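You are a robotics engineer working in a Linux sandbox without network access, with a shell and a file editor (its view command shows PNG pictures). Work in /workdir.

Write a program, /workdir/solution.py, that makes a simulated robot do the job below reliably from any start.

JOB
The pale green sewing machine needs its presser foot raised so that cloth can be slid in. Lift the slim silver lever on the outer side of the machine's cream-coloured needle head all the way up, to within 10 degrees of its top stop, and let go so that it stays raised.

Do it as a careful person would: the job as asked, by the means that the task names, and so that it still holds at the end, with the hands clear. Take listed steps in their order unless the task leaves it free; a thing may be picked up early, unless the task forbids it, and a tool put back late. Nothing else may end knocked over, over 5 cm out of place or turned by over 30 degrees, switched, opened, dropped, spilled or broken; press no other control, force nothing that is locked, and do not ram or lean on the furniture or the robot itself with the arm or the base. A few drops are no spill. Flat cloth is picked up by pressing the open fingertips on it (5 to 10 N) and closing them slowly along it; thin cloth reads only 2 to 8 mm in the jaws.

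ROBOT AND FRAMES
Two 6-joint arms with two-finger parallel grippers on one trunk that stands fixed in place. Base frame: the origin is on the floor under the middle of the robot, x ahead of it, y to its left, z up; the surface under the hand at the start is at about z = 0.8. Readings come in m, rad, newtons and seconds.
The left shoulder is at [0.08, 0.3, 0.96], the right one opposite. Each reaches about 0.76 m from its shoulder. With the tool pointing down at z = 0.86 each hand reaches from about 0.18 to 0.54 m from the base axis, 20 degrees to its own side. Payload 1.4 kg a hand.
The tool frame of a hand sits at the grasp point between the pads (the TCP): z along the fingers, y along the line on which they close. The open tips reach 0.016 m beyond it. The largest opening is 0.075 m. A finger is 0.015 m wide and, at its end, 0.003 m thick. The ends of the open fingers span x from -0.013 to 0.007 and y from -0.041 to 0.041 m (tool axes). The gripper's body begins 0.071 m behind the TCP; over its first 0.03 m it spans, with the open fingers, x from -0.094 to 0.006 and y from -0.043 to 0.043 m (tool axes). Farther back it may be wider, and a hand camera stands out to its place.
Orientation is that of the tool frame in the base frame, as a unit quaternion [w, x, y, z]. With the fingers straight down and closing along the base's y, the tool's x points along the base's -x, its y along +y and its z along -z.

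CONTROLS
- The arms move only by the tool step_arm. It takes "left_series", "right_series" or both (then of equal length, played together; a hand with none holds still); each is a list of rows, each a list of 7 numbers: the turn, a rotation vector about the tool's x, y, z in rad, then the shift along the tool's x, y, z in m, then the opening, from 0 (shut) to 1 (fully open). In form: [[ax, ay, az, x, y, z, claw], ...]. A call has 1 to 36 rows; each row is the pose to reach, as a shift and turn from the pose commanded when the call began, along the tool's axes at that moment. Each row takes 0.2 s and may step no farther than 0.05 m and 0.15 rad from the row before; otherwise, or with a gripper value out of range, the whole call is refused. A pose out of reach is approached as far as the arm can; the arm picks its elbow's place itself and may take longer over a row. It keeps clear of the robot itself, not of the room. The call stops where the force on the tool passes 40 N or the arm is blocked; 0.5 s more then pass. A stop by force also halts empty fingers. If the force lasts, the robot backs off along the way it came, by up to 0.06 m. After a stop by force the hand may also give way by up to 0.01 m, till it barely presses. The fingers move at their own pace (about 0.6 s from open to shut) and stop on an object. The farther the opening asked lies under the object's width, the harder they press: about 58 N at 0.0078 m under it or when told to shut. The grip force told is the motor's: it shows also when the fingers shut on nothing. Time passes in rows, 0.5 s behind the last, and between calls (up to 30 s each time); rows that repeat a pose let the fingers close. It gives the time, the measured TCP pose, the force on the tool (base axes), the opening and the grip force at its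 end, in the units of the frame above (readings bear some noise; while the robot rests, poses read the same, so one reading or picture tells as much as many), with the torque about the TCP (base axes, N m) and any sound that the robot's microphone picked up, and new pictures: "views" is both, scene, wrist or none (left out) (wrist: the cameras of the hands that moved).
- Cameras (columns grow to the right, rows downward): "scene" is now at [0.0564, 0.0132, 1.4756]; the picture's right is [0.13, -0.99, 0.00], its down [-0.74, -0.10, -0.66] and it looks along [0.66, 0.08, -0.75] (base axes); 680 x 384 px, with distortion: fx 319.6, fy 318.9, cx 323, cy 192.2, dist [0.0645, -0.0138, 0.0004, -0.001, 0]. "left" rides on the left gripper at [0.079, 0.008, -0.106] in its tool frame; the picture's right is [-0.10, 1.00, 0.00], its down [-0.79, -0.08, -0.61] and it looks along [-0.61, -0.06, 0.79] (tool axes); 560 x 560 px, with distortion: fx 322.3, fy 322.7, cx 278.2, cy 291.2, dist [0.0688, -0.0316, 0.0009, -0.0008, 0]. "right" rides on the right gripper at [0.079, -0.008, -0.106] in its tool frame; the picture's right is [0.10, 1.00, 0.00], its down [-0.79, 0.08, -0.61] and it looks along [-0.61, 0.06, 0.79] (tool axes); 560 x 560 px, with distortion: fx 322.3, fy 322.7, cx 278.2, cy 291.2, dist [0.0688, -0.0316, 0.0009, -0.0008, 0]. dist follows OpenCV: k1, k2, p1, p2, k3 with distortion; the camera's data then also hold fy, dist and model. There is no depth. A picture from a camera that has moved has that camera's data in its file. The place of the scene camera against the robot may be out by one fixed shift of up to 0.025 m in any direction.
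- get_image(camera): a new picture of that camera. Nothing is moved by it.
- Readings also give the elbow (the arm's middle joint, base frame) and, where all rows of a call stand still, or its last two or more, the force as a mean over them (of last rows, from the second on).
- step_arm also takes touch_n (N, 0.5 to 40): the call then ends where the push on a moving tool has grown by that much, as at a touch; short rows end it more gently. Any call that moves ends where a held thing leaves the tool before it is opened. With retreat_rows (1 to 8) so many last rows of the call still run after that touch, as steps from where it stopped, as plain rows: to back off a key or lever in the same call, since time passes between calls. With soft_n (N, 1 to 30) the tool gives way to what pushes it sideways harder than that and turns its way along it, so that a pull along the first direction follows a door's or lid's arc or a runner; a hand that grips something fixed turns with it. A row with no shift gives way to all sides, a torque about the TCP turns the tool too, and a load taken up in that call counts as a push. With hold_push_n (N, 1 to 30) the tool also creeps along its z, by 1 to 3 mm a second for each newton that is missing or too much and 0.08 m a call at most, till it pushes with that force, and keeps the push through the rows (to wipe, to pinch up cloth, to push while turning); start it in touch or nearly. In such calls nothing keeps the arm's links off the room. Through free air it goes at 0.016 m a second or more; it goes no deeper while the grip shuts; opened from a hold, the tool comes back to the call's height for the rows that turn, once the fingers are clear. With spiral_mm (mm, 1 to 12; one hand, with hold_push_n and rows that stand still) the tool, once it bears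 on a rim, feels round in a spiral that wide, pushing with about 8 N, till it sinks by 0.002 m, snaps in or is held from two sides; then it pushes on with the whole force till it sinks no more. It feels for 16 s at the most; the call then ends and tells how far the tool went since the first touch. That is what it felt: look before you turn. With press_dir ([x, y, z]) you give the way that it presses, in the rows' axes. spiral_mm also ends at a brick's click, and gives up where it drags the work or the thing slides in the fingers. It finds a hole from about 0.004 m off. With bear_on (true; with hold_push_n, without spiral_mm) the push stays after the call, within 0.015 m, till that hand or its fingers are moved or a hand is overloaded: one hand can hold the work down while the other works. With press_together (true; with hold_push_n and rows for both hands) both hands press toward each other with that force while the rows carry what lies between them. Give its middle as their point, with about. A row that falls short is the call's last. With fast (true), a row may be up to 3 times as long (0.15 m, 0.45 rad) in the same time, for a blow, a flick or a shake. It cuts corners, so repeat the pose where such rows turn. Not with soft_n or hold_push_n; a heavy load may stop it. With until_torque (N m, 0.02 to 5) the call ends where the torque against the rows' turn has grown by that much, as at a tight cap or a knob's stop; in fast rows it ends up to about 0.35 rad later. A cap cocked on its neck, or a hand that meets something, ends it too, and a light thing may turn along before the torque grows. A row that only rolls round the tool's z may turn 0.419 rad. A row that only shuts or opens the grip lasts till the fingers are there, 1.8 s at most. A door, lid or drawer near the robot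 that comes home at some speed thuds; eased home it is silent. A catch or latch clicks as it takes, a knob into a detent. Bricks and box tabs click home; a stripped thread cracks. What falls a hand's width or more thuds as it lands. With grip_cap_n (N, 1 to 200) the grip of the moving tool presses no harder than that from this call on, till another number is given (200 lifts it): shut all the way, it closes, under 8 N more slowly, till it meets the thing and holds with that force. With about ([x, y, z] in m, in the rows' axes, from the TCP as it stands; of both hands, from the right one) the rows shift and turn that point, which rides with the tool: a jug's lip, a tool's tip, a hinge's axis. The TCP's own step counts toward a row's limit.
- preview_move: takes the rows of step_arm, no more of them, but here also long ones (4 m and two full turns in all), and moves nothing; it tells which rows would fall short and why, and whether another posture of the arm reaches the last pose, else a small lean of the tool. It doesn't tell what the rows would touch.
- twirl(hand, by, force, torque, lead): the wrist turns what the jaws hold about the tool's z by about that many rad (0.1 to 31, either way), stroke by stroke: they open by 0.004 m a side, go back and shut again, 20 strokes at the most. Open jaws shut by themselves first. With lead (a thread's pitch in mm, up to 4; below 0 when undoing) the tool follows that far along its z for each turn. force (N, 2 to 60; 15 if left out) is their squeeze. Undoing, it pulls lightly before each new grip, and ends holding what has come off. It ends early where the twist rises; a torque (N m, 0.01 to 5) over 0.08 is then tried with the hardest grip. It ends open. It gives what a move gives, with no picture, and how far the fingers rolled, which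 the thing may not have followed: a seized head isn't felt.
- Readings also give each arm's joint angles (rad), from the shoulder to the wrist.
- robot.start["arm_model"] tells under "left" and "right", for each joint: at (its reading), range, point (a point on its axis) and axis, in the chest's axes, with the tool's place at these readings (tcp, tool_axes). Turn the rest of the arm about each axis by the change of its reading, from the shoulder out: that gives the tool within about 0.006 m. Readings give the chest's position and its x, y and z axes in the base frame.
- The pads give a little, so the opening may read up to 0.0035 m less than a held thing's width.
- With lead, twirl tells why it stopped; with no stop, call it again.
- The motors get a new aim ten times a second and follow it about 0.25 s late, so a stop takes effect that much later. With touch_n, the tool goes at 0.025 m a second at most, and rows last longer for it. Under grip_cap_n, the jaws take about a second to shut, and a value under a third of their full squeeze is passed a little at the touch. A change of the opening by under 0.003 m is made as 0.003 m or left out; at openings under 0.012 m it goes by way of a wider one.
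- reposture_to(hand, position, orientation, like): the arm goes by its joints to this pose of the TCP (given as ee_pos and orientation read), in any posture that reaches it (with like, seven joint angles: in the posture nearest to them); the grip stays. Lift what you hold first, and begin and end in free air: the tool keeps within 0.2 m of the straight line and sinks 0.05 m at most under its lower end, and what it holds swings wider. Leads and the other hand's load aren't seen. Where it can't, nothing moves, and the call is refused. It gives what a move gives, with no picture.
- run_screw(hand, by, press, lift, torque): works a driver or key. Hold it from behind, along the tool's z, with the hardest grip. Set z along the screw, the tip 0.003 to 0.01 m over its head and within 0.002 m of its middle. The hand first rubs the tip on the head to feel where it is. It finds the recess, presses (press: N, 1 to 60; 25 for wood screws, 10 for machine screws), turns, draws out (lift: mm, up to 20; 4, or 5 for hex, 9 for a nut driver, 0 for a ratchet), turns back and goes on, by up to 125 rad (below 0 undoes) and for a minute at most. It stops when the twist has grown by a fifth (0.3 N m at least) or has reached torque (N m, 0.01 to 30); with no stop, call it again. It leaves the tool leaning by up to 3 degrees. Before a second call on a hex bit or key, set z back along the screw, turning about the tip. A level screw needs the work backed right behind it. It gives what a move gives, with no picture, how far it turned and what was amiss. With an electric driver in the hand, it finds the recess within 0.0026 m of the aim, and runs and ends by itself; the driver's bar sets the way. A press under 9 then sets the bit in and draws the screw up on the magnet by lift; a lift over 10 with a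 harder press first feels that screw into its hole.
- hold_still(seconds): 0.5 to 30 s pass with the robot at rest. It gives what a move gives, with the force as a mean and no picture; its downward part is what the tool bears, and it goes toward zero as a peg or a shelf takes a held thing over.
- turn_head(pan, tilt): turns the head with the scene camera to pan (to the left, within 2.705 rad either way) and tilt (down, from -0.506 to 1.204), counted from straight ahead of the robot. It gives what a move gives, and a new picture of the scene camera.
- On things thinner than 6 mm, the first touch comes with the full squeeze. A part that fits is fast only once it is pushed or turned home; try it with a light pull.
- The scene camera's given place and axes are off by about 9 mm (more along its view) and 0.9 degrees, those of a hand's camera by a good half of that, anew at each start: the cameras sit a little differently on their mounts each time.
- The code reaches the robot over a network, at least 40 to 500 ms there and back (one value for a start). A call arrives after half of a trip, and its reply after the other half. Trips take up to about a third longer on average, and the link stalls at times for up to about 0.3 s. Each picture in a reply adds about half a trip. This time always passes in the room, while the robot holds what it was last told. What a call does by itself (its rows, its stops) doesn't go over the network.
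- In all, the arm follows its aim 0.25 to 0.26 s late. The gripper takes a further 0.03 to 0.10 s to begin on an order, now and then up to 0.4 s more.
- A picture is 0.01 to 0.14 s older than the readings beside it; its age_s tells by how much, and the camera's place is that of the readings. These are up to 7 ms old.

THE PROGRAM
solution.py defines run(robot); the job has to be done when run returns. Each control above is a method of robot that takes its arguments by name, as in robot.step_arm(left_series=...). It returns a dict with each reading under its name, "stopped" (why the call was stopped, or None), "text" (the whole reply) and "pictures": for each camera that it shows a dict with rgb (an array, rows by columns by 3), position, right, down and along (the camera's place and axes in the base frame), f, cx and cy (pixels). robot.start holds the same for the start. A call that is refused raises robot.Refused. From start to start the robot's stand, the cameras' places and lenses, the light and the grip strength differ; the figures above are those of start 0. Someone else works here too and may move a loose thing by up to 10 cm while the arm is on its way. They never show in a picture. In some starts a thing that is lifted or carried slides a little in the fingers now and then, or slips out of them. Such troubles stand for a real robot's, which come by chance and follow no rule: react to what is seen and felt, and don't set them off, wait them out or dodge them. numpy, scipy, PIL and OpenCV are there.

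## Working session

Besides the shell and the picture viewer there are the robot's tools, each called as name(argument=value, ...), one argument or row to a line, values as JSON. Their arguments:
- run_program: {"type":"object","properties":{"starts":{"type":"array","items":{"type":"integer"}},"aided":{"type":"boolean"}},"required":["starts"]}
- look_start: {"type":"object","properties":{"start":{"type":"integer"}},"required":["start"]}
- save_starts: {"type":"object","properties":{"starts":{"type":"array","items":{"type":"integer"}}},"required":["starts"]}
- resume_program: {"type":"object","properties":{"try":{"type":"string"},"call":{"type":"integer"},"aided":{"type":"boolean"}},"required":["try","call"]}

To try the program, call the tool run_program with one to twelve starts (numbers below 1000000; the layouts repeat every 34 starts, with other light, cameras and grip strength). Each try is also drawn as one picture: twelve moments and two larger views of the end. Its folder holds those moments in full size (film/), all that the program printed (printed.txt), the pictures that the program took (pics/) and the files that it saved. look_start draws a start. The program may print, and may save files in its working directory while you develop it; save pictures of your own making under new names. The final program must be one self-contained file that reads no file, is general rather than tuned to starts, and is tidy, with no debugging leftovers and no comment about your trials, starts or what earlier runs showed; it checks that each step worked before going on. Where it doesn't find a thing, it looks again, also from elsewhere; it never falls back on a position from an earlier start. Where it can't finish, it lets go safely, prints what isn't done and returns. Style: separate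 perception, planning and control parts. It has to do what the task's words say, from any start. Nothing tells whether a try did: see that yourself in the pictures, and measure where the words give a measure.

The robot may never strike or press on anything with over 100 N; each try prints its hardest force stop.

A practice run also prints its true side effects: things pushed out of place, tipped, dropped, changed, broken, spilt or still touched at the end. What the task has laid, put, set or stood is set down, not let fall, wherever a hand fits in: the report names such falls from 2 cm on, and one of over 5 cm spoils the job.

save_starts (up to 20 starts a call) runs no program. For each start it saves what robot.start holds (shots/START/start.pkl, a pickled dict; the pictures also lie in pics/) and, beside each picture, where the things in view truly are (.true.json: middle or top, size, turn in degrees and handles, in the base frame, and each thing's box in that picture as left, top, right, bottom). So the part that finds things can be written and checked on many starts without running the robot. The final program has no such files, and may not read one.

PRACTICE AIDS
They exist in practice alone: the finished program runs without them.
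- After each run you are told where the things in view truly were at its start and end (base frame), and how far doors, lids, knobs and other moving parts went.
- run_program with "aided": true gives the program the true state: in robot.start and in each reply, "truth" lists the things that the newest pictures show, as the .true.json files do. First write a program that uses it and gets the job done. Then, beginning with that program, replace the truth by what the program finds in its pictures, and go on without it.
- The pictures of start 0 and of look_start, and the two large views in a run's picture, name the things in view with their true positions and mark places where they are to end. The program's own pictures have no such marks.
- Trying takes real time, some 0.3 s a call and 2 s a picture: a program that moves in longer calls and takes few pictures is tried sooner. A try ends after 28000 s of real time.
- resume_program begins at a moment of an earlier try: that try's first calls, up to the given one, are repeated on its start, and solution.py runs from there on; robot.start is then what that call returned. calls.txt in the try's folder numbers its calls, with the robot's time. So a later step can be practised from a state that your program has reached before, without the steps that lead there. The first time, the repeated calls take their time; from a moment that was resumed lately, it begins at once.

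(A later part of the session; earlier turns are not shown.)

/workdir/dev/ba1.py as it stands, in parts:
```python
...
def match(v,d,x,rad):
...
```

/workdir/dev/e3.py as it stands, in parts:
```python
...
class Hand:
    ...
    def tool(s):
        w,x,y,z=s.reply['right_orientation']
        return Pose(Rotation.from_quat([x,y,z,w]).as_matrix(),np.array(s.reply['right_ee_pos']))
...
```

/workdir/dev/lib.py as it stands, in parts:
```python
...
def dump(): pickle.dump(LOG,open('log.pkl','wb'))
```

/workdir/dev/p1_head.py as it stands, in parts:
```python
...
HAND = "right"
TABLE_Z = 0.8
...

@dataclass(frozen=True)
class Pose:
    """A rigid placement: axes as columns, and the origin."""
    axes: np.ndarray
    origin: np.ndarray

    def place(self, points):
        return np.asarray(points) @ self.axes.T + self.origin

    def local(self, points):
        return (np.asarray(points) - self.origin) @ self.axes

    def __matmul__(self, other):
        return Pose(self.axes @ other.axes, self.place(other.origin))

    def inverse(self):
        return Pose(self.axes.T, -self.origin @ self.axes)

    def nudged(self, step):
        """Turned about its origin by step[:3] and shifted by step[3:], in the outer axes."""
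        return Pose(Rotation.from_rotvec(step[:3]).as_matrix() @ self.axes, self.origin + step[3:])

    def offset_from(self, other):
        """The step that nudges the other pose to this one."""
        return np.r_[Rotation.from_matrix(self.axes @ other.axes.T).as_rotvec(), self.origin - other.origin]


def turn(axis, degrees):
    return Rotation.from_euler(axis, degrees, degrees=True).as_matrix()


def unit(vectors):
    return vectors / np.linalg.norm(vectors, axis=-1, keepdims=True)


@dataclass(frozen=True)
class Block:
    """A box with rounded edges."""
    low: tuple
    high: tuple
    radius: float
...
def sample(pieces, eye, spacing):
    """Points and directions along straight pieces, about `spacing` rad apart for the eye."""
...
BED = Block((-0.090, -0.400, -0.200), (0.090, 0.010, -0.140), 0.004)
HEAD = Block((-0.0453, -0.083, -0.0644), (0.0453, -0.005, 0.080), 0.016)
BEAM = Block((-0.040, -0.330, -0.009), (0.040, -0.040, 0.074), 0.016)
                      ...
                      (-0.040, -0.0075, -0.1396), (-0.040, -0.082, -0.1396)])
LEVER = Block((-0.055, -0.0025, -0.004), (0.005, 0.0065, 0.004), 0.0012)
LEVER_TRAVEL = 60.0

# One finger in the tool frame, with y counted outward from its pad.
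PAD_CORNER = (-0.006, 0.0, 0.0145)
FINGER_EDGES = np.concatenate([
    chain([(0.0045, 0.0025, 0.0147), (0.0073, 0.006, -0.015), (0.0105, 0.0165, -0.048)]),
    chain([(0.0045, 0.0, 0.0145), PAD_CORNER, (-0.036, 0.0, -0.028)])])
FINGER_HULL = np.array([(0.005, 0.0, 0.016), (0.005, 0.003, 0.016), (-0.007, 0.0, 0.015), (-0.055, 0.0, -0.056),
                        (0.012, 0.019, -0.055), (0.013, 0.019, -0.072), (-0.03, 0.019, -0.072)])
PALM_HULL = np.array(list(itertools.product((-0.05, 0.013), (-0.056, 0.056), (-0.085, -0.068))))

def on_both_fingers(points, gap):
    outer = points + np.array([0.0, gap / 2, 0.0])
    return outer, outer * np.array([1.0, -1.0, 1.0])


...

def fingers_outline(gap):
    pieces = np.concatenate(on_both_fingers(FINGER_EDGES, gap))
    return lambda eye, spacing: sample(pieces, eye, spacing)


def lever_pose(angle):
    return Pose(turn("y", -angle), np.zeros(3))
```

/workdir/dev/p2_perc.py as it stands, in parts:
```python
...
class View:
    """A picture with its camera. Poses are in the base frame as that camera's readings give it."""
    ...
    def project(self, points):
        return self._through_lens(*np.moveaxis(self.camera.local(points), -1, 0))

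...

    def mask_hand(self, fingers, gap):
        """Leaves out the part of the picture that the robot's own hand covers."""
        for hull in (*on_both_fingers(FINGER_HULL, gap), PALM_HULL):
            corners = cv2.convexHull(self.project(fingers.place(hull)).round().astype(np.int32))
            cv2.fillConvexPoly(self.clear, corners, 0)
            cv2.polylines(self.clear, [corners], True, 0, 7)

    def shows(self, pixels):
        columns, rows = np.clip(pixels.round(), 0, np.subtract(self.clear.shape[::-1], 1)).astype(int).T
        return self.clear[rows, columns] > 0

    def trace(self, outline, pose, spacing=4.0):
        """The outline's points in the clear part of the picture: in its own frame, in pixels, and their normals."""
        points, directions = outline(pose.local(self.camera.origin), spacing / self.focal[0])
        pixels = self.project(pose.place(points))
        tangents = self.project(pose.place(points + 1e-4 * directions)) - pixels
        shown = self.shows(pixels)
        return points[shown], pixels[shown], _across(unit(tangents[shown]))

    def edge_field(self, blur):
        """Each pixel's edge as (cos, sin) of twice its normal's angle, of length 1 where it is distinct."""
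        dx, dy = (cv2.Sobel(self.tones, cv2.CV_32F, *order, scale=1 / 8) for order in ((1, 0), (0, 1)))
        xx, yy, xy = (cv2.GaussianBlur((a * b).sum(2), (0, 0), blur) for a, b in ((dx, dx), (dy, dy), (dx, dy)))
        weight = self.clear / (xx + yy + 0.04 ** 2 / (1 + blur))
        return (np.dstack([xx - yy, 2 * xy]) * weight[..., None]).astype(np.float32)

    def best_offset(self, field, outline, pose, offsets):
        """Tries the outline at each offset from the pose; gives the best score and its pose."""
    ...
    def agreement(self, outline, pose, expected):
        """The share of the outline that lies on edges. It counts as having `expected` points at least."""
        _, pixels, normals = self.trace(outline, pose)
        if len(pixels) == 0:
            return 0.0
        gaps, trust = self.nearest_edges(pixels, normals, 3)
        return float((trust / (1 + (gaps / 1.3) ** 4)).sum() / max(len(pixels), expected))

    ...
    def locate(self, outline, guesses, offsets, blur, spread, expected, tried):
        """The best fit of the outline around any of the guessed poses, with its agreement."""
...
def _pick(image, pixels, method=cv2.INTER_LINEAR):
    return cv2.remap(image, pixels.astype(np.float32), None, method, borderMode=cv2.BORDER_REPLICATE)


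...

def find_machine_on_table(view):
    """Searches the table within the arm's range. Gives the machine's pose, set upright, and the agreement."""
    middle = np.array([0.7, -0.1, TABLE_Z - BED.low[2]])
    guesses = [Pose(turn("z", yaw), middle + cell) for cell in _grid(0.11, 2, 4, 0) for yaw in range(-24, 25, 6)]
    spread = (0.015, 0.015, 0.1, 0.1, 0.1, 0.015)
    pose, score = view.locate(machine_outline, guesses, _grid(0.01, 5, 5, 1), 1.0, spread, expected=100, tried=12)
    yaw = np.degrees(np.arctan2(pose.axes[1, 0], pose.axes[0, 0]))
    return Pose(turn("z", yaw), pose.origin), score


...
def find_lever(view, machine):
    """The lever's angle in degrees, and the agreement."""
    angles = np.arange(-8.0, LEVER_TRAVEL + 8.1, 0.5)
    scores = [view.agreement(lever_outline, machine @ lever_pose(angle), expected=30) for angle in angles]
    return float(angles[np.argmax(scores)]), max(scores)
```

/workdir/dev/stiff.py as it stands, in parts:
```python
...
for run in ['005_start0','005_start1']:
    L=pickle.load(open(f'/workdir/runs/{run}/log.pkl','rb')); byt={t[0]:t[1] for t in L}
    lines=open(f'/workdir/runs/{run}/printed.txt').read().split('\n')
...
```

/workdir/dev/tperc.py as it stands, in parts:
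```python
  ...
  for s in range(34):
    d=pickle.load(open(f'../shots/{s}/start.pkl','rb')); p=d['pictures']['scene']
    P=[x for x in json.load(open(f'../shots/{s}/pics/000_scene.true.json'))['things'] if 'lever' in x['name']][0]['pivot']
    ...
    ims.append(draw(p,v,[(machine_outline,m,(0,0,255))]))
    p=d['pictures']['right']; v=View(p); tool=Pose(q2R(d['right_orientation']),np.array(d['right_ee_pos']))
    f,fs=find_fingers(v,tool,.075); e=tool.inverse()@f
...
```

```bash
cd /workdir/dev; cat tperc.py; cat > tlever.py <<'EOF'
from tperc import *
import glob,time
def find_lever2(view, machine, blur=1.0):
    field = view.edge_field(blur)
    shifts = _grid(0.0006, 5, 0, 5) @ machine.axes.T
    angles = np.arange(-8.0, LEVER_TRAVEL + 8.1, 1.0)
    fits = [view.best_offset(field, lever_outline, machine @ lever_pose(angle), shifts)[1] for angle in angles]
    scores = [view.agreement(lever_outline, fit, expected=30) for fit in fits]
    k=np.argmax(scores)
    return float(angles[k]), max(scores), machine.local(fits[k].origin)*1000, max(s for s,a in zip(scores,angles) if abs(a-angles[k])>12)
import tperc
_grid=tperc._grid
np.set_printoptions(precision=1,suppress=True)
for d in sorted(glob.glob('/workdir/runs/00[45]*')):
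    L=pickle.load(open(d+'/log.pkl','rb')); mount=Pose(L[0][3],L[0][4])
    for tag,r,g,A,o in L[1:]:
        w,x,y,z=r['right_orientation']; tool=Pose(Rotation.from_quat([x,y,z,w]).as_matrix(),np.array(r['right_ee_pos']))
        v=View(r['pictures']['right']); v.mask_hand(tool@mount,.075); m=Pose(A,o)
        tr=[t['now'] for t in r.get('truth',[]) if 'lever' in t['name']][0]
        a,s=find_lever(v,m); t=time.time(); b,s2,off,alt=find_lever2(v,m)
        print(d[-10:],f'{tag:7s} true {tr:5.1f} old {a-tr:5.1f} {s:.2f} new {b-tr:5.1f} {s2:.2f} alt {alt:.2f}',off,round(time.time()-t,2))
EOF
python3 tlever.py
```

```text
import pickle,json,time,sys
exec(open('/workdir/dev/p1_head.py').read()+open('/workdir/dev/p2_perc.py').read())
np.set_printoptions(precision=4,suppress=True,linewidth=200)
def q2R(q): return Rotation.from_quat([q[1],q[2],q[3],q[0]]).as_matrix()
def draw(p,v,items,k=1):
    im=cv2.resize(p['rgb'][...,::-1].copy(),None,fx=k,fy=k)
    for o,pose,c in items:
        for u in v.trace(o,pose)[1]: cv2.circle(im,tuple((((u+.5)*k-.5)*16).astype(int)),12,c,-1,cv2.LINE_AA,4)
    return im
def grid(ims,n,f):
    ims=list(ims)+[ims[0]*0]*(-len(ims)%n)
    cv2.imwrite(f,np.vstack([np.hstack(ims[i:i+n]) for i in range(0,len(ims),n)]))
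if __name__=='__main__':
  ims=[];im2=[]
  for s in range(34):
    d=pickle.load(open(f'../shots/{s}/start.pkl','rb')); p=d['pictures']['scene']
    P=[x for x in json.load(open(f'../shots/{s}/pics/000_scene.true.json'))['things'] if 'lever' in x['name']][0]['pivot']
    t=time.time(); v=View(p); m,sc=find_machine_on_table(v); t=time.time()-t
    ims.append(draw(p,v,[(machine_outline,m,(0,0,255))]))
    p=d['pictures']['right']; v=View(p); tool=Pose(q2R(d['right_orientation']),np.array(d['right_ee_pos']))
    f,fs=find_fingers(v,tool,.075); e=tool.inverse()@f
    im2.append(draw(p,v,[(fingers_outline(.075),f,(0,0,255))])[220:460,60:480])
    print(s,(m.origin-P).round(3),round(np.degrees(m.axes[1,0]),1),round(sc,2),round(t,1),'| fing',e.origin,np.degrees(Rotation.from_matrix(e.axes).as_rotvec()).round(1),round(fs,2))
  grid(ims[:12],3,'../pics/a.png'); grid(im2[:20],4,'../pics/z.png')
004_start0 survey  true  60.0 old   2.5 0.60 new   0.0 0.62 alt 0.36 [ 0.6 -0.  -0.6] 0.1
004_start0 watch   true  60.0 old   3.5 0.50 new  -1.0 0.90 alt 0.37 [ 3.   0.  -1.2] 0.11
004_start0 stage   true  60.0 old  -1.0 0.93 new   0.0 0.94 alt 0.34 [-0.6 -0.   0. ] 0.12
004_start0 insert  true  60.0 old  -0.5 0.66 new   0.0 0.89 alt 0.35 [-0.6 -0.   2.4] 0.12
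004_start0 l40     true  60.0 old   5.5 0.48 new  -1.0 0.91 alt 0.33 [ 3.  -0.  -1.2] 0.13
004_start0 l20     true  60.0 old   0.5 0.87 new   0.0 0.86 alt 0.32 [ 0.6 -0.   0. ] 0.12
004_start0 l0      true  60.0 old   0.0 0.88 new   0.0 0.89 alt 0.35 [0.6 0.  0.6] 0.12
004_start0 l+4     true  60.0 old   0.0 0.89 new   0.0 0.89 alt 0.33 [ 0.6 -0.   0.6] 0.12
004_start0 l+8     true  60.0 old   0.0 0.88 new   0.0 0.89 alt 0.32 [0.6 0.  0.6] 0.12
004_start0 after   true  60.0 old   0.0 0.92 new  -1.0 0.92 alt 0.36 [ 0.6  0.  -0. ] 0.11
004_start1 survey  true  60.0 old   3.0 0.63 new  -2.0 0.71 alt 0.39 [ 3.   0.  -1.2] 0.1
004_start1 watch   true  60.0 old   2.0 0.59 new  -1.0 0.89 alt 0.36 [2.4 0.  0.6] 0.19
004_start1 stage   true  60.0 old   0.0 0.90 new  -1.0 0.89 alt 0.33 [ 0.6  0.  -0. ] 0.14
004_start1 insert  true  60.0 old   1.0 0.72 new   0.0 0.83 alt 0.33 [ 1.2 -0.   0. ] 0.12
004_start1 l40     true  60.0 old   7.0 0.38 new   0.0 0.80 alt 0.28 [ 3.   0.  -1.8] 0.12
004_start1 l20     true  60.0 old   7.0 0.52 new  -1.0 0.68 alt 0.36 [ 2.4  0.  -0.6] 0.12
004_start1 l0      true  60.0 old   5.5 0.51 new  -1.0 0.77 alt 0.37 [ 1.8 -0.  -0.6] 0.12
004_start1 l+4     true  60.0 old  -1.5 0.67 new   0.0 0.70 alt 0.37 [ 1.8  0.  -1.2] 0.12
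004_start1 l+8     true  60.0 old  -1.5 0.67 new   1.0 0.69 alt 0.41 [ 1.8  0.  -0.6] 0.12
004_start1 after   true  60.0 old   5.5 0.52 new  -1.0 0.85 alt 0.37 [ 2.4 -0.   0.6] 0.11
005_start0 survey  true  60.0 old   3.5 0.60 new   0.0 0.70 alt 0.39 [ 1.2  0.  -0.6] 0.1
005_start0 watch   true  60.0 old  -0.5 0.93 new  -1.0 0.91 alt 0.38 [-0.  -0.  -0.6] 0.11
005_start0 stage   true  60.0 old  -2.5 0.59 new   0.0 0.86 alt 0.32 [-0.6  0.   1.2] 0.12
005_start0 insert  true  60.0 old  -1.0 0.86 new  -1.0 0.83 alt 0.29 [0.6 0.  1.2] 0.12
005_start0 u1      true  59.3 old  -0.8 0.93 new  -0.3 0.93 alt 0.32 [-0.6 -0.  -0.6] 0.15
005_start0 u3      true  52.5 old   0.5 0.86 new  -0.5 0.88 alt 0.37 [-0.  -0.  -0.6] 0.12
005_start0 u5      true  43.9 old  -0.4 0.78 new   0.1 0.78 alt 0.38 [0. 0. 0.] 0.12
005_start0 u7      true  41.1 old  -0.1 0.79 new  -0.1 0.79 alt 0.40 [-1.8  0.  -1.2] 0.12
005_start0 u9      true  35.0 old   0.0 0.71 new   1.0 0.69 alt 0.34 [-1.2  0.   0. ] 0.22
005_start0 u11     true  28.5 old   0.0 0.61 new   0.5 0.65 alt 0.36 [-3.   0.  -1.2] 0.13
005_start0 u13     true  24.6 old   0.9 0.70 new   1.4 0.71 alt 0.37 [-1.8 -0.  -0.6] 0.12
005_start0 u15     true  22.3 old   0.7 0.68 new   0.7 0.68 alt 0.36 [0. 0. 0.] 0.12
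005_start0 u17     true   7.5 old   1.5 0.63 new   0.5 0.63 alt 0.39 [-1.2  0.  -0.6] 0.11
005_start0 u19     true  -0.0 old   1.5 0.64 new   1.0 0.59 alt 0.38 [ 1.2  0.  -3. ] 0.17
005_start0 rel     true   0.0 old   0.5 0.64 new   1.0 0.62 alt 0.32 [-1.2 -0.  -0. ] 0.11
005_start0 after   true   0.0 old   1.0 0.72 new   0.0 0.82 alt 0.30 [-0.6  0.  -0.6] 0.12
005_start1 survey  true  60.0 old   2.5 0.64 new   0.0 0.72 alt 0.41 [ 1.8 -0.  -1.8] 0.09
005_start1 watch   true  60.0 old   1.5 0.58 new  -1.0 0.91 alt 0.39 [2.4 0.  0.6] 0.11
005_start1 stage   true  60.0 old  -0.5 0.89 new   0.0 0.93 alt 0.35 [-0.   0.   0.6] 0.12
005_start1 insert  true  60.0 old  -0.5 0.89 new   0.0 0.86 alt 0.32 [0.6 0.  1.2] 0.12
005_start1 u1      true  59.8 old   1.2 0.73 new   0.2 0.92 alt 0.30 [-0.6  0.  -2.4] 0.12
005_start1 u3      true  48.5 old   4.5 0.49 new   0.5 0.76 alt 0.33 [-0. -0. -3.] 0.12
005_start1 u5      true  29.8 old   3.7 0.56 new  -0.8 0.69 alt 0.37 [ 1.2  0.  -0.6] 0.12
005_start1 u7      true   0.9 old  -0.4 0.69 new  -0.9 0.71 alt 0.41 [ 0.6 -0.  -1.8] 0.11
005_start1 rel     true   0.9 old   1.1 0.58 new   3.1 0.70 alt 0.30 [ 1.2  0.  -1.8] 0.12
005_start1 after   true   1.0 old   0.0 0.78 new  -1.0 0.79 alt 0.30 [-0.6  0.  -0.6] 0.12
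```

```bash
cd /workdir/dev; cat > tcol.py <<'EOF'
from tperc import *
import tperc,glob
_grid=tperc._grid; _pick=tperc._pick
GREEN=np.array([(-0.04,y,z) for y in np.arange(-0.28,-0.1,0.02) for z in (0.015,0.03,0.05)])
CREAM=np.array([(-0.0453,y,z) for y in (-0.06,-0.045,-0.03) for z in np.arange(-0.04,0.07,0.015)])
def tint(v,m,pts):
    px=v.project(m.place(pts)); px=px[v.shows(px)]
    if len(px)==0: return np.nan
    t=_pick(v.tones,px[None])[0]
    return np.median(t[:,1]-t[:,0])
np.set_printoptions(precision=2,suppress=True)
for s in range(34):
    d=pickle.load(open(f'../shots/{s}/start.pkl','rb')); p=d['pictures']['scene']
    v=View(p); m,sc=find_machine_on_table(v)
    a=(sc,tint(v,m,GREEN),tint(v,m,CREAM))
    # false matches: machine masked away
    v2=View(p); c=v2.project(m.place([[0,-.2,-.05]]))[0]; cv2.rectangle(v2.clear,(int(c[0]-110),int(c[1]-80)),(int(c[0]+110),int(c[1]+80)),0,-1)
    m2,sc2=find_machine_on_table(v2)
    print(s,np.array(a),round(a[1]-a[2],2),'| false',np.array([sc2,tint(v2,m2,GREEN)-tint(v2,m2,CREAM)]))
EOF
python3 tcol.py
```

```text
0 [ 0.53  0.06 -0.04] 0.09 | false [ 0.37 -0.03]
1 [ 0.65  0.06 -0.06] 0.12 | false [ 0.46 -0.16]
2 [ 0.73  0.05 -0.08] 0.13 | false [ 0.42 -0.01]
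3 [ 0.59  0.1  -0.02] 0.12 | false [ 0.49 -0.04]
4 [ 0.63  0.02 -0.11] 0.13 | false [ 0.45 -0.03]
5 [ 0.74  0.13 -0.  ] 0.13 | false [ 0.46 -0.01]
6 [ 0.62  0.08 -0.03] 0.11 | false [ 0.45 -0.04]
7 [ 0.74  0.11 -0.03] 0.13 | false [ 0.47 -0.02]
8 [ 0.66  0.1  -0.01] 0.11 | false [ 0.43 -0.02]
9 [ 0.59  0.06 -0.06] 0.13 | false [ 0.45 -0.02]
10 [ 0.72  0.06 -0.04] 0.09 | false [ 0.47 -0.  ]
11 [ 0.7   0.05 -0.08] 0.13 | false [ 0.45 -0.02]
12 [ 0.61  0.08 -0.05] 0.13 | false [ 0.43 -0.01]
13 [ 0.7   0.06 -0.06] 0.12 | false [ 0.47 -0.01]
14 [ 0.65  0.07 -0.06] 0.13 | false [ 0.42 -0.02]
15 [ 0.59  0.09 -0.05] 0.13 | false [ 0.46 -0.01]
16 [ 0.74  0.06 -0.05] 0.11 | false [ 0.41 -0.02]
17 [ 0.72  0.04 -0.1 ] 0.14 | false [0.4 0. ]
18 [ 0.68 -0.   -0.17] 0.16 | false [ 0.48 -0.  ]
19 [ 0.67 -0.02 -0.17] 0.15 | false [ 0.48 -0.02]
20 [ 0.66  0.05 -0.05] 0.1 | false [ 0.46 -0.02]
21 [0.64 0.12 0.01] 0.11 | false [ 0.44 -0.03]
22 [ 0.72  0.12 -0.02] 0.14 | false [ 0.45 -0.01]
23 [ 0.67  0.02 -0.12] 0.14 | false [ 0.43 -0.01]
24 [ 0.68  0.08 -0.02] 0.1 | false [0.31 0.03]
25 [ 0.6   0.03 -0.09] 0.12 | false [ 0.43 -0.02]
26 [ 0.59  0.07 -0.04] 0.11 | false [ 0.4  -0.02]
27 [ 0.66  0.02 -0.05] 0.07 | false [ 0.41 -0.21]
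28 [ 0.67  0.07 -0.08] 0.15 | false [ 0.45 -0.02]
29 [ 0.68  0.09 -0.02] 0.11 | false [ 0.42 -0.03]
30 [ 0.63  0.1  -0.  ] 0.11 | false [ 0.43 -0.2 ]
31 [ 0.69  0.06 -0.08] 0.14 | false [ 0.37 -0.01]
32 [ 0.67  0.06 -0.08] 0.14 | false [ 0.46 -0.02]
33 [ 0.69  0.08 -0.05] 0.13 | false [ 0.39 -0.02]
```

```bash
cd /workdir/dev; cp p2_perc.py p2_old.py; python3 - <<'EOF'
s=open('p2_perc.py').read()
i=s.index('def find_machine_on_table')
s=s[:i]+'''@dataclass(frozen=True)
class Sighting:
    machine: Pose
    lever_angle: float


def find_machine_on_table(view):
    """Searches the table within the arm's range. Gives the machine's rough pose, set upright, or None."""
    middle = np.array([0.7, -0.1, TABLE_Z - BED.low[2]])
    guesses = [Pose(turn("z", yaw), middle + cell) for cell in _grid(0.11, 2, 4, 0) for yaw in range(-24, 25, 6)]
    spread = (0.015, 0.015, 0.1, 0.1, 0.1, 0.015)
    pose, score = view.locate(machine_outline, guesses, _grid(0.01, 5, 5, 1), 1.0, spread, expected=100, tried=12)
    beam_over_head = view.greenness(pose.place(BEAM_FRONT)) - view.greenness(pose.place(HEAD_FRONT))
    if score < 0.45 or beam_over_head < 0.04:
        return None
    return Pose(turn("z", np.degrees(np.arctan2(pose.axes[1, 0], pose.axes[0, 0]))), pose.origin)


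def find_fingers(view, tool):
    """The open fingers' pose in the tool frame as the hand's camera sees it, or None. Its mount is not exact."""
    spread = (0.004,) * 3 + (0.01,) * 3
    pose, score = view.locate(fingers_outline, [tool], _grid(0.002, 9, 9, 9), 2.0, spread, expected=60, tried=1)
    return tool.inverse() @ pose if score >= 0.7 else None


def match_machine(view, guess, doubt):
    """The machine's pose in a hand camera's view, up to `doubt` m from the guess, and the agreement."""
    guesses = [guess.nudged(np.r_[tilt, 0, 0, 0]) for tilt in _grid(min(doubt, 0.06), 1, 1, 1)]
    offsets = _grid(doubt / 10, 10, 10, 10) if doubt > 0.03 else _grid(doubt / 5, 5, 5, 5)
    return view.locate(machine_outline, guesses, offsets, 2.5, (0.1,) * 6, expected=120, tried=10)


def match_lever(view, machine):
    """The lever's angle in degrees, and the agreement. Its pivot may lie a little off the machine's."""
    field = view.edge_field(1.0)
    shifts = _grid(0.0006, 6, 0, 6) @ machine.axes.T
    angles = np.arange(-8.0, LEVER_TRAVEL + 8.1)
    fits = [view.best_offset(field, lever_outline, machine @ lever_pose(angle), shifts)[1] for angle in angles]
    scores = [view.agreement(lever_outline, fit, expected=30) for fit in fits]
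    return float(np.clip(angles[np.argmax(scores)], 0.0, LEVER_TRAVEL)), max(scores)


def find_lever(view, guess, doubt):
    """The machine's pose and its lever's angle, or None unless both match the picture."""
    machine, machine_score = match_machine(view, guess, doubt)
    angle, lever_score = match_lever(view, machine)
    return Sighting(machine, angle) if min(machine_score, lever_score) >= 0.5 else None

'''
s=s.replace('''    def mask_hand(self, fingers, gap):
        """Leaves out the part of the picture that the robot's own hand covers."""
        for hull in (*on_both_fingers(FINGER_HULL, gap), PALM_HULL):''','''    def mask_hand(self, fingers):
        """Leaves out the part of the picture that the robot's own hand covers."""
        for hull in (*on_both_fingers(FINGER_HULL), PALM_HULL):''')
s=s.replace('''    def trace(self, outline, pose, spacing=4.0):''','''    def greenness(self, points):
        tones = _pick(self.tones, self.project(points)[None])[0]
        return float(np.median(tones[:, 1] - tones[:, 0]))

    def trace(self, outline, pose, spacing=4.0):''')
open('p2_perc.py','w').write(s)
h=open('p1_head.py').read(); open('p1_old.py','w').write(h)
h=h.replace('''def on_both_fingers(points, gap):
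    outer = points + np.array([0.0, gap / 2, 0.0])''','''def on_both_fingers(points):
    outer = points + np.array([0.0, OPEN_GAP / 2, 0.0])''')
h=h.replace('''def fingers_outline(gap):
    pieces = np.concatenate(on_both_fingers(FINGER_EDGES, gap))
    return lambda eye, spacing: sample(pieces, eye, spacing)
''','''def fingers_outline(eye, spacing):
    return sample(np.concatenate(on_both_fingers(FINGER_EDGES)), eye, spacing)
''')
h=h.replace('''LEVER = Block(''','''HEAD_FRONT = np.array([(HEAD.low[0], y, z) for y in (-0.06, -0.045, -0.03) for z in np.linspace(-0.04, 0.065, 8)])
BEAM_FRONT = np.array([(BEAM.low[0], y, z) for y in np.linspace(-0.28, -0.12, 9) for z in (0.015, 0.03, 0.05)])
LEVER = Block(''')
h=h.replace('''# One finger in the tool frame, with y counted outward from its pad.
''','''# One finger in the tool frame, with y counted outward from its pad. The hand stays open throughout.
OPEN_GAP = 0.075
''')
h=h.replace('''def unit(vectors):''','''def swing(point, rotation):
    """The motion that turns everything by a rotation vector about an axis through the point."""
    axes = Rotation.from_rotvec(rotation).as_matrix()
    return Pose(axes, point - axes @ point)


def unit(vectors):''')
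h=h.replace('''def turn(axis, degrees):''','''IDENTITY = Pose(np.eye(3), np.zeros(3))


def turn(axis, degrees):''')
open('p1_head.py','w').write(h)
EOF
cat > p3_plan.py <<'EOF'

# ------------------------------------------------------------------ planning
# Places are those of the lower pad's corner, in the machine frame.

LOWER_PAD = np.subtract(PAD_CORNER, (0.0, OPEN_GAP / 2, 0.0))
WORK_YAW = -40.0      # degrees; the fingers' slanted edges then run almost along the head's face
LEAN = 2.0            # degrees; the upper finger meets the face first, so the lower cannot catch under the head
OVERLAP = 0.022       # m that the pad reaches past the lever's tip
ADVANCE = 8.0         # degrees that the hand is sent ahead of the lever
FACE_PUSH = 0.7       # N that keep the fingers at the head's face
BESIDE_LEVER = np.array([-0.045, 0.04, -0.045])

# The stops on the way in: place, yaw, and how far off the machine may be expected there.
WAY_IN = (((-0.20, 0.055, -0.035), -10.0, 0.06),
          ((-0.12, 0.055, -0.04), -25.0, 0.025),
          (BESIDE_LEVER, WORK_YAW, 0.02))

# Each search takes another pan and tilt of the head (None: as it stands) and shifts the hand's stops.
SEARCHES = ((None, (0.0, 0.0, 0.0)),
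            ((-0.35, 0.70), (0.0, 0.02, 0.02)),
            ((0.10, 0.60), (-0.02, 0.03, -0.01)),
            ((-0.75, 0.75), (0.0, 0.01, 0.03)))
SECOND_LOOKS = ((0.0, 0.0, 0.0), (0.02, 0.0, 0.015), (-0.01, 0.02, -0.01))


def fingers_at(place, yaw=WORK_YAW):
    """The pose of the fingers, level and one above the other, with the camera away from the machine."""
    ahead = np.array([[0.0, 0.0, 1.0], [1.0, 0.0, 0.0], [0.0, 1.0, 0.0]])
    axes = turn("x", LEAN) @ turn("z", yaw) @ ahead
    return Pose(axes, place - axes @ LOWER_PAD)


def lever_tip(angle):
    """The inner, lower corner of the lever's free end."""
    return lever_pose(angle).place(LEVER.low)


def angle_at_height(height):
    """The angle of a lever whose tip rests on a pad at this height."""
    angles = np.arange(LEVER_TRAVEL, -20.0, -2.0)
    return float(np.interp(height, [lever_tip(angle)[2] for angle in angles], angles))


def entry_path(angle):
    """In from the side, below the tip. It also draws back, so the joints already move as in the lift."""
    end = lever_tip(angle) + (OVERLAP, 0.0, -0.008)
    return [end + share * np.array([0.016, 0.03, 0.0]) for share in np.linspace(1.0, 0.0, 7)]


def is_under(place, angle):
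    past, out, above = place - lever_tip(angle)
    return 0.008 < past < 0.04 and -0.006 < out < 0.005 and -0.018 < above < 0.002


def lifting_step(height, push):
    """From a pad at this height: its next place, and the point and the force of its push on the lever."""
    angle = angle_at_height(height)
    tip = lever_tip(max(angle - ADVANCE, -3.0))
    return tip + (OVERLAP, 0.0, 0.0), tip, lever_pose(angle).place((0.0, -FACE_PUSH, push))

EOF
cat > p4_ctrl.py <<'EOF'

# ------------------------------------------------------------------- control

JOINT_STIFFNESS = (80.0, 80.0, 80.0, 80.0, 10.0, 10.0, 10.0)   # N m / rad
MOST_ROWS = 36
MOST_PUSH = 16.0      # N
AT_STOP = 2.0         # degrees at which the lifting ends
RAISED = 6.0          # degrees that count as raised, with a margin for the measurement
ATTEMPTS = 4


class Setback(Exception):
    """A step did not work."""


class Arm:
    """The arm, with the pose that it was last sent to: each call's rows count from there."""

    def __init__(self, robot):
        self.robot = robot
        self.model = robot.start["arm_model"][HAND]
        self.readings = robot.start
        self.aim = self.tool

    @property
    def tool(self):
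        w, x, y, z = self.readings[f"{HAND}_orientation"]
        return Pose(Rotation.from_quat([x, y, z, w]).as_matrix(), np.array(self.readings[f"{HAND}_ee_pos"], float))

    def move(self, aim, pace=0.008, views="none"):
        """Sends the open hand straight to a new aim, by at most `pace` m a row."""
        way = aim.offset_from(self.aim)
        count = 1 + int(max(np.linalg.norm(way[:3]) / (4 * pace), np.linalg.norm(way[3:]) / pace))
        poses = [self.aim.nudged(way * (k + 1) / count) for k in range(count)]
        for first in range(0, count, MOST_ROWS):
            self._play(poses[first:first + MOST_ROWS], views)

    def travel(self, target, pace=0.025):
        """Moves through free air and checks that the hand has arrived."""
        self.move(target, pace)
        miss = target.offset_from(self.tool)
        if np.linalg.norm(miss[:3]) > 0.12 or np.linalg.norm(miss[3:]) > 0.03:
            self.aim = self.tool
            raise Setback("the hand did not get to where it was sent")

    def creep(self, target):
        """A short step that allows for how far the arm now trails its aim."""
        self.move(self.aim.nudged(target.offset_from(self.tool)))

    def push(self, target, point, force):
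        """Aims beyond the target by as much as the soft joints yield when the point exerts the force."""
        chest = Pose(np.transpose(self.readings["chest axes"]), np.array(self.readings["chest position"], float))
        link, lead = chest, IDENTITY
        for reading, at, pivot, axis, stiffness in zip(self.readings[f"{HAND}_joint angles"], self.model["at"],
                                                       np.array(self.model["point"]), np.array(self.model["axis"]),
                                                       JOINT_STIFFNESS):
            pivot_now, axis_now = link.place(pivot), link.axes @ axis
            lead = lead @ swing(pivot_now, axis_now * (axis_now @ np.cross(point - pivot_now, force)) / stiffness)
            link = link @ swing(pivot, axis * (reading - at))
        self.move(lead @ target)

    def view(self):
        """A new picture from the hand's camera, with readings to match."""
        self.move(self.aim, views="wrist")
        return View(self.readings["pictures"][HAND])

    def _play(self, poses, views):
        steps = [self.aim.inverse() @ pose for pose in poses]
        rows = [np.r_[Rotation.from_matrix(step.axes).as_rotvec(), step.origin, 1.0].tolist() for step in steps]
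        try:
            self.readings = self.robot.step_arm(**{f"{HAND}_series": rows}, views=views)
        except self.robot.Refused as refusal:
            raise Setback(f"a move was refused: {refusal}") from refusal
        self.aim = poses[-1]
        if self.readings["stopped"]:
            self.aim = self.tool
            raise Setback(f"the arm was stopped: {self.readings['stopped']}")


class Job:
    """The steps of the job, and what is known so far of the machine and the fingers."""

    def __init__(self, robot):
        self.robot = robot
        self.arm = Arm(robot)
        self.home = self.arm.tool
        self.above_home = self.home.nudged(np.array([0.0, 0.0, 0.0, 0.0, 0.0, 0.08]))
        self.fingers = find_fingers(View(robot.start["pictures"][HAND]), self.arm.tool)
        self.machine = None
        self.lever_angle = None
        self.way_back = []

    def do(self):
        self.approach()
        for _ in range(ATTEMPTS):
            if self.lever_angle <= RAISED:
                break
            try:
                self.slip_under()
                self.lift()
            except Setback as setback:
                print(f"The lift was broken off: {setback}.")
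            self.let_go()
            self.inspect()
        if self.lever_angle > RAISED:
            raise Setback(f"the lever is still {self.lever_angle:.0f} degrees below its top stop")

    def approach(self):
        """Finds the machine and brings the hand beside the lever, looking at each stop on the way."""
        for head, shift in SEARCHES:
            reply = self.robot.turn_head(pan=head[0], tilt=head[1]) if head else self.robot.start
            self.machine = find_machine_on_table(View(reply["pictures"]["scene"]))
            if self.machine is None:
                continue
            self.arm.travel(self.above_home)
            if all(self.visit(np.add(place, shift), yaw, doubt) for place, yaw, doubt in WAY_IN):
                return
            self.back_off()
            self.arm.travel(self.above_home)
            self.arm.travel(self.home)
        raise Setback("the sewing machine's lever was not found")

    def slip_under(self):
        first, *places = entry_path(self.lever_angle)
        self.arm.travel(self.tool_at(first), pace=0.015)
        for place in places[:2]:
            self.arm.creep(self.tool_at(place))
        if not self.look():
            raise Setback("the lever went out of sight")
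        for place in places[2:]:
            self.arm.creep(self.tool_at(place))
        self.look()
        if not is_under(self.pad, self.lever_angle):
            raise Setback("the finger did not get under the lever")

    def lift(self):
        """Carries the lever along its arc to the stop, pushing harder only while it hardly moves."""
        trail = self.arm.aim.offset_from(self.arm.tool)
        lowest = lever_tip(self.lever_angle)[2] - 0.007
        push, stalls_near_top = 0.0, 0
        while stalls_near_top < 4:
            height = self.pad[2]
            place, point, force = lifting_step(height, push)
            self.arm.push(self.tool_at(place).nudged(trail), self.machine.place(point), self.machine.axes @ force)
            stalled = self.pad[2] < height + 0.003
            push += 1.0 if stalled else 0.0
            if angle_at_height(self.pad[2]) < 8.0:
                if self.look() and self.lever_angle <= AT_STOP:
                    return
                stalls_near_top += stalled
            if self.pad[2] > lever_tip(0.0)[2] + 0.007:
                raise Setback("the finger slipped past the lever")
            if push > 4.0 and self.pad[2] < lowest:
                raise Setback("the finger is caught below the lever")
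            if push > MOST_PUSH:
                raise Setback(f"the lever does not give way to {MOST_PUSH:.0f} N")

    def let_go(self):
        """Eases the push, lowers the pad off the lever and moves out to the side."""
        self.arm.move(self.arm.tool.nudged(np.array([0.0, 0.0, 0.0, 0.0, 0.0, -0.015])), pace=0.012)
        self.arm.travel(self.tool_at((self.pad[0], BESIDE_LEVER[1], self.pad[2] - 0.012)), pace=0.012)

    def inspect(self):
        """Measures the untouched lever, after it has had time to sink."""
        self.robot.hold_still(seconds=2.0)
        if not any(self.visit(BESIDE_LEVER + shift, WORK_YAW, 0.025) for shift in SECOND_LOOKS):
            self.back_off()
            self.approach()

    def back_off(self):
        while self.way_back:
            self.arm.travel(self.way_back.pop())

    def visit(self, place, yaw, doubt):
        self.arm.travel(self.tool_at(place, yaw))
        self.way_back.append(self.arm.aim)
        return self.look(doubt) or self.look(0.06)

    def look(self, doubt=0.012):
        """Updates the machine's pose and the lever's angle from the hand's camera. Tells whether it could."""
        view = self.arm.view()
        self.fingers = self.fingers or find_fingers(view, self.arm.tool)
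        if self.fingers is None:
            return False
        view.mask_hand(self.arm.tool @ self.fingers)
        sighting = find_lever(view, self.machine, doubt)
        if sighting:
            self.machine, self.lever_angle = sighting.machine, sighting.lever_angle
        return sighting is not None

    def tool_at(self, place, yaw=WORK_YAW):
        return self.machine @ fingers_at(place, yaw) @ (self.fingers or IDENTITY).inverse()

    @property
    def pad(self):
        return self.machine.local((self.arm.tool @ self.fingers).place(LOWER_PAD))


def run(robot):
    job = Job(robot)
    try:
        job.do()
        print(f"Done: the lever stays {job.lever_angle:.0f} degrees from its top stop.")
    except Setback as setback:
        print(f"Not done: {setback}.")
    try:
        job.back_off()
    except Setback as setback:
        print(f"The hand could not draw back fully: {setback}.")
EOF
cat > dbg.py <<'EOF'


# ---- development logging
import pickle
np.set_printoptions(precision=1,suppress=True,linewidth=200)
_LOG=[]; _J=[None]; _SC={}
_init=Job.__init__
def _i(s,robot): _J[0]=s; s.machine=None; s.fingers=None; _init(s,robot); print('fingers',s.fingers and s.fingers.origin*1000)
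Job.__init__=_i
_mv=Arm.move
def _m(s,aim,pace=.008,views='none'):
    _mv(s,aim,pace,views); j=_J[0]
    if views=='none' and j.machine is not None and j.fingers is not None:
        d=s.aim.offset_from(s.tool); rot=np.degrees((j.machine.inverse()@s.tool@j.fingers).offset_from(fingers_at(np.zeros(3)))[:3])
        print('pad',j.pad*1000,'rot',rot,'lead',d[3:]*1000,'F',s.readings['right_contact_force'],_SC.pop('f',''),[l for l in s.readings['text'].split('\n') if 'sound' in l or 'short' in l] or '')
Arm.move=_m
_ls=lifting_step
def lifting_step(h,p): _SC['f']='push %.1f'%p; _SC['max']=p; return _ls(h,p)
_mm=match_machine; _ml=match_lever
def match_machine(v,g,d): r=_mm(v,g,d); _SC['m']=r; _SC['g']=g; _SC['d']=d; return r
def match_lever(v,m):
    r=_ml(v,m); j=_J[0]; rd=j.arm.readings
    tr=[t['now'] for t in rd.get('truth',[]) if 'lever' in t['name']]
    print('   LOOK %.2f lever %.0f %.2f'%(_SC['m'][1],*r),tr,'PAD',m.local((j.arm.tool@j.fingers).place(LOWER_PAD))*1000,'moved',(m.origin-_SC['g'].origin)*1000)
    _LOG.append(dict(reply=rd,guess=(_SC['g'].axes,_SC['g'].origin),doubt=_SC['d'],m=(m.axes,m.origin),f=(j.fingers.axes,j.fingers.origin),ms=_SC['m'][1],lever=r))
    return r
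_run=run
def run(robot):
    import io,contextlib
    buf=io.StringIO()
    try:
        with contextlib.redirect_stdout(buf): _run(robot)
    finally:
        open('trace.txt','w').write(buf.getvalue()); pickle.dump(_LOG,open('log.pkl','wb'))
        print('\n'.join(l for l in buf.getvalue().split('\n') if not l.startswith(('pad','   LOOK','fingers'))),'max push',_SC.get('max'))
EOF
cat > build.sh <<'EOF'
cd /workdir/dev; cat p1_head.py p2_perc.py p3_plan.py p4_ctrl.py $1 > ../solution.py; python3 -m pyflakes ../solution.py 2>/dev/null; python3 -c "import ast;ast.parse(open('/workdir/solution.py').read())"
EOF
sh build.sh dbg.py; python3 - <<'EOF'
import pickle
d=pickle.load(open('/workdir/shots/0/start.pkl','rb')); print([k for k in d]); print(d['chest axes'],d['chest position'])
EOF
```

```text
['stopped', 'text', 'time_s', 'left_ee_pos', 'left_orientation', 'left_contact_force', 'left_moment', 'left_finger_gap', 'left_grasp_force', 'left_joint angles', 'left_elbow', 'right_ee_pos', 'right_orientation', 'right_contact_force', 'right_moment', 'right_finger_gap', 'right_grasp_force', 'right_joint angles', 'right_elbow', 'chest position', 'chest axes', 'head pan, tilt', 'pictures', 'arm_model']
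[[1.0, 0.0, 0.0], [0.0, 1.0, 0.0], [0.0, 0.0, 1.0]] [-0.0001, 0.0, 0.9601]
```

run_program(
  starts=[0,2],
  aided=true,
)

```text
start 0: the program ran to its end; ended at 57 s after 38 calls; force stops 0; side effects: none; picture: runs/006_start0/film.png
truly, at the start (base frame, m): presser foot lever middle [0.675, -0.138, 0.978], turned to 60.0 degrees (shut 0.0, open 60.0); quilt block middle [0.522, -0.262, 0.801], its own corners [[0.45, -0.202, 0.801], [0.463, -0.329, 0.801], [0.591, -0.322, 0.801], [0.578, -0.194, 0.802]], 100% lying open; quilt block middle [0.517, -0.422, 0.801], its own corners [[0.438, -0.37, 0.801], [0.467, -0.495, 0.801], [0.592, -0.472, 0.801], [0.564, -0.347, 0.801]], 100% lying open; bobbin drawer middle [0.618, -0.29, 0.82], slid to 0.0 (shut 0.0, open 0.062); wool pressing mat middle [0.588, 0.19, 0.806], turned -90.0 degrees; quilt block middle [0.531, -0.103, 0.801], its own corners [[0.468, -0.034, 0.801], [0.465, -0.162, 0.801], [0.592, -0.17, 0.801], [0.595, -0.042, 0.801]], 100% lying open; thimble middle [0.473, -0.53, 0.811], turned -90.0 degrees; sewing machine switch middle [0.609, -0.5, 0.867], turned to -0.0 degrees (shut 0.0, open 44.0); needle bar middle [0.668, -0.188, 0.942], slid to -0.0 (shut 0.0, open 0.02); sew key middle [0.643, -0.385, 1.032], slid to -0.0 (shut 0.0, open 0.004); sewing machine middle [0.688, -0.335, 0.946], turned -90.0 degrees; presser foot middle [0.688, -0.185, 0.893], slid to 0.011 (shut 0.0, open 0.012); thread spool middle [0.488, -0.62, 0.822], turned -90.0 degrees; thread spool middle [0.498, -0.665, 0.822], turned -90.0 degrees; thread spool middle [0.688, -0.46, 1.097], turned -90.0 degrees; handwheel middle [0.688, -0.55, 1.02], turned to -0.0 degrees (shut 0.0, open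 360.0)
truly, at the end (base frame, m): presser foot lever middle [0.662, -0.138, 1.0], turned to 0.0 degrees (shut 0.0, open 60.0); wool pressing mat middle [0.588, 0.19, 0.806], turned -90.0 degrees; quilt block middle [0.531, -0.103, 0.801], its own corners [[0.468, -0.034, 0.801], [0.465, -0.162, 0.801], [0.592, -0.17, 0.801], [0.595, -0.042, 0.801]], 100% lying open; needle bar middle [0.668, -0.188, 0.942], slid to -0.0 (shut 0.0, open 0.02); presser foot middle [0.688, -0.185, 0.904], slid to 0.0 (shut 0.0, open 0.012); quilt block middle [0.522, -0.262, 0.801], its own corners [[0.45, -0.202, 0.801], [0.463, -0.329, 0.801], [0.591, -0.322, 0.801], [0.578, -0.194, 0.802]], 100% lying open; bobbin drawer middle [0.618, -0.29, 0.82], slid to 0.0 (shut 0.0, open 0.062); sew key middle [0.643, -0.385, 1.032], slid to -0.0 (shut 0.0, open 0.004); sewing machine middle [0.688, -0.335, 0.946], turned -90.0 degrees; quilt block middle [0.517, -0.422, 0.801], its own corners [[0.438, -0.37, 0.801], [0.467, -0.495, 0.801], [0.592, -0.472, 0.801], [0.564, -0.347, 0.801]], 100% lying open; stitch dial middle [0.622, -0.48, 0.99], turned to 0.0 degrees (shut 0.0, open 120.0)
truly, parts that move: presser foot lever turns from 0 (shut) to 60 (open) degrees: 60 at the start, -0 to 60 on the way, 0 at the end; bobbin drawer slides from 0 (shut) to 62 (open) mm: 0 at the start, 0 to 0 on the way, 0 at the end; sewing machine switch turns from 0 (shut) to 44 (open) degrees: -0 at the start, -0 to -0 on the way, -0 at the end; needle bar slides from 0 (shut) to 20 (open) mm: -0 at the start, -0 to -0 on the way, -0 at the end; sew key slides from 0 (shut) to 4 (open) mm: -0 at the start, -0 to -0 on the way, -0 at the end; presser foot slides from 0 (shut) to 12 (open) mm: 11 at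 the start, 0 to 11 on the way, 0 at the end; handwheel turns from 0 (shut) to 360 (open) degrees: -0 at the start, -0 to -0 on the way, 0 at the end; stitch dial turns from 0 (shut) to 120 (open) degrees: 0 at the start, 0 to 0 on the way, 0 at the end
Done: the lever stays 0 degrees from its top stop.
 max push 7.0

start 2: the program ran to its end; ended at 48 s after 33 calls; force stops 0; side effects: none; picture: runs/006_start2/film.png
truly, at the start (base frame, m): presser foot lever middle [0.725, -0.088, 0.978], turned to 60.0 degrees (shut 0.0, open 60.0); quilt block middle [0.567, -0.372, 0.801], its own corners [[0.488, -0.32, 0.801], [0.517, -0.445, 0.801], [0.642, -0.422, 0.801], [0.614, -0.297, 0.801]], 100% lying open; quilt block middle [0.572, -0.212, 0.801], its own corners [[0.5, -0.152, 0.801], [0.513, -0.279, 0.801], [0.641, -0.272, 0.801], [0.628, -0.144, 0.802]], 100% lying open; thimble middle [0.523, -0.48, 0.811], turned -90.0 degrees; wool pressing mat middle [0.638, 0.24, 0.806], turned -90.0 degrees; bobbin drawer middle [0.668, -0.24, 0.82], slid to 0.0 (shut 0.0, open 0.062); thread spool middle [0.538, -0.57, 0.822], turned -90.0 degrees; quilt block middle [0.581, -0.053, 0.801], its own corners [[0.518, 0.016, 0.801], [0.515, -0.112, 0.801], [0.642, -0.12, 0.801], [0.645, 0.008, 0.801]], 100% lying open; stitch dial middle [0.672, -0.43, 0.99], turned to 0.0 degrees (shut 0.0, open 120.0); sew key middle [0.693, -0.335, 1.032], slid to -0.0 (shut 0.0, open 0.004); sewing machine middle [0.738, -0.285, 0.946], turned -90.0 degrees; thread spool middle [0.548, -0.615, 0.822], turned -90.0 degrees; needle bar middle [0.718, -0.138, 0.942], slid to -0.0 (shut 0.0, open 0.02); presser foot middle [0.738, -0.135, 0.893], slid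 to 0.011 (shut 0.0, open 0.012); thread spool middle [0.738, -0.41, 1.097], turned -90.0 degrees; handwheel middle [0.738, -0.5, 1.02], turned to -0.0 degrees (shut 0.0, open 360.0)
truly, at the end (base frame, m): presser foot lever middle [0.712, -0.088, 1.0], turned to 0.0 degrees (shut 0.0, open 60.0); needle bar middle [0.718, -0.138, 0.942], slid to -0.0 (shut 0.0, open 0.02); quilt block middle [0.581, -0.053, 0.801], its own corners [[0.518, 0.016, 0.801], [0.515, -0.112, 0.801], [0.642, -0.12, 0.801], [0.645, 0.008, 0.801]], 100% lying open; wool pressing mat middle [0.638, 0.24, 0.806], turned -90.0 degrees; presser foot middle [0.738, -0.135, 0.904], slid to 0.0 (shut 0.0, open 0.012); quilt block middle [0.572, -0.212, 0.801], its own corners [[0.5, -0.152, 0.801], [0.513, -0.279, 0.801], [0.641, -0.272, 0.801], [0.628, -0.144, 0.802]], 100% lying open; bobbin drawer middle [0.668, -0.24, 0.82], slid to 0.0 (shut 0.0, open 0.062); sew key middle [0.693, -0.335, 1.032], slid to -0.0 (shut 0.0, open 0.004); sewing machine middle [0.738, -0.285, 0.946], turned -90.0 degrees; quilt block middle [0.567, -0.372, 0.801], its own corners [[0.488, -0.32, 0.801], [0.517, -0.445, 0.801], [0.642, -0.422, 0.801], [0.614, -0.297, 0.801]], 100% lying open; stitch dial middle [0.672, -0.43, 0.99], turned to 0.0 degrees (shut 0.0, open 120.0); thread spool middle [0.738, -0.41, 1.097], turned -90.0 degrees
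truly, parts that move: presser foot lever turns from 0 (shut) to 60 (open) degrees: 60 at the start, -0 to 60 on the way, 0 at the end; bobbin drawer slides from 0 (shut) to 62 (open) mm: 0 at the start, 0 to 0 on the way, 0 at the end; stitch dial turns from 0 (shut) to 120 (open) degrees: 0 at the start, 0 to 0 on the way, 0 at the end; sew key slides from 0 (shut) to 4 (open) mm: -0 at the start, -0 to -0 on the way, -0 at the end; needle bar slides from 0 (shut) to 20 (open) mm: -0 at the start, -0 to -0 on the way, -0 at the end; presser foot slides from 0 (shut) to 12 (open) mm: 11 at the start, 0 to 11 on the way, 0 at the end; handwheel turns from 0 (shut) to 360 (open) degrees: -0 at the start, -0 to -0 on the way, -0 at the end; iron heat dial turns from 0 (shut) to 270 (open) degrees: 0 at the start, 0 to 0 on the way, 0 at the end
Not done: the hand did not get to where it was sent.
 max push 7.0
```

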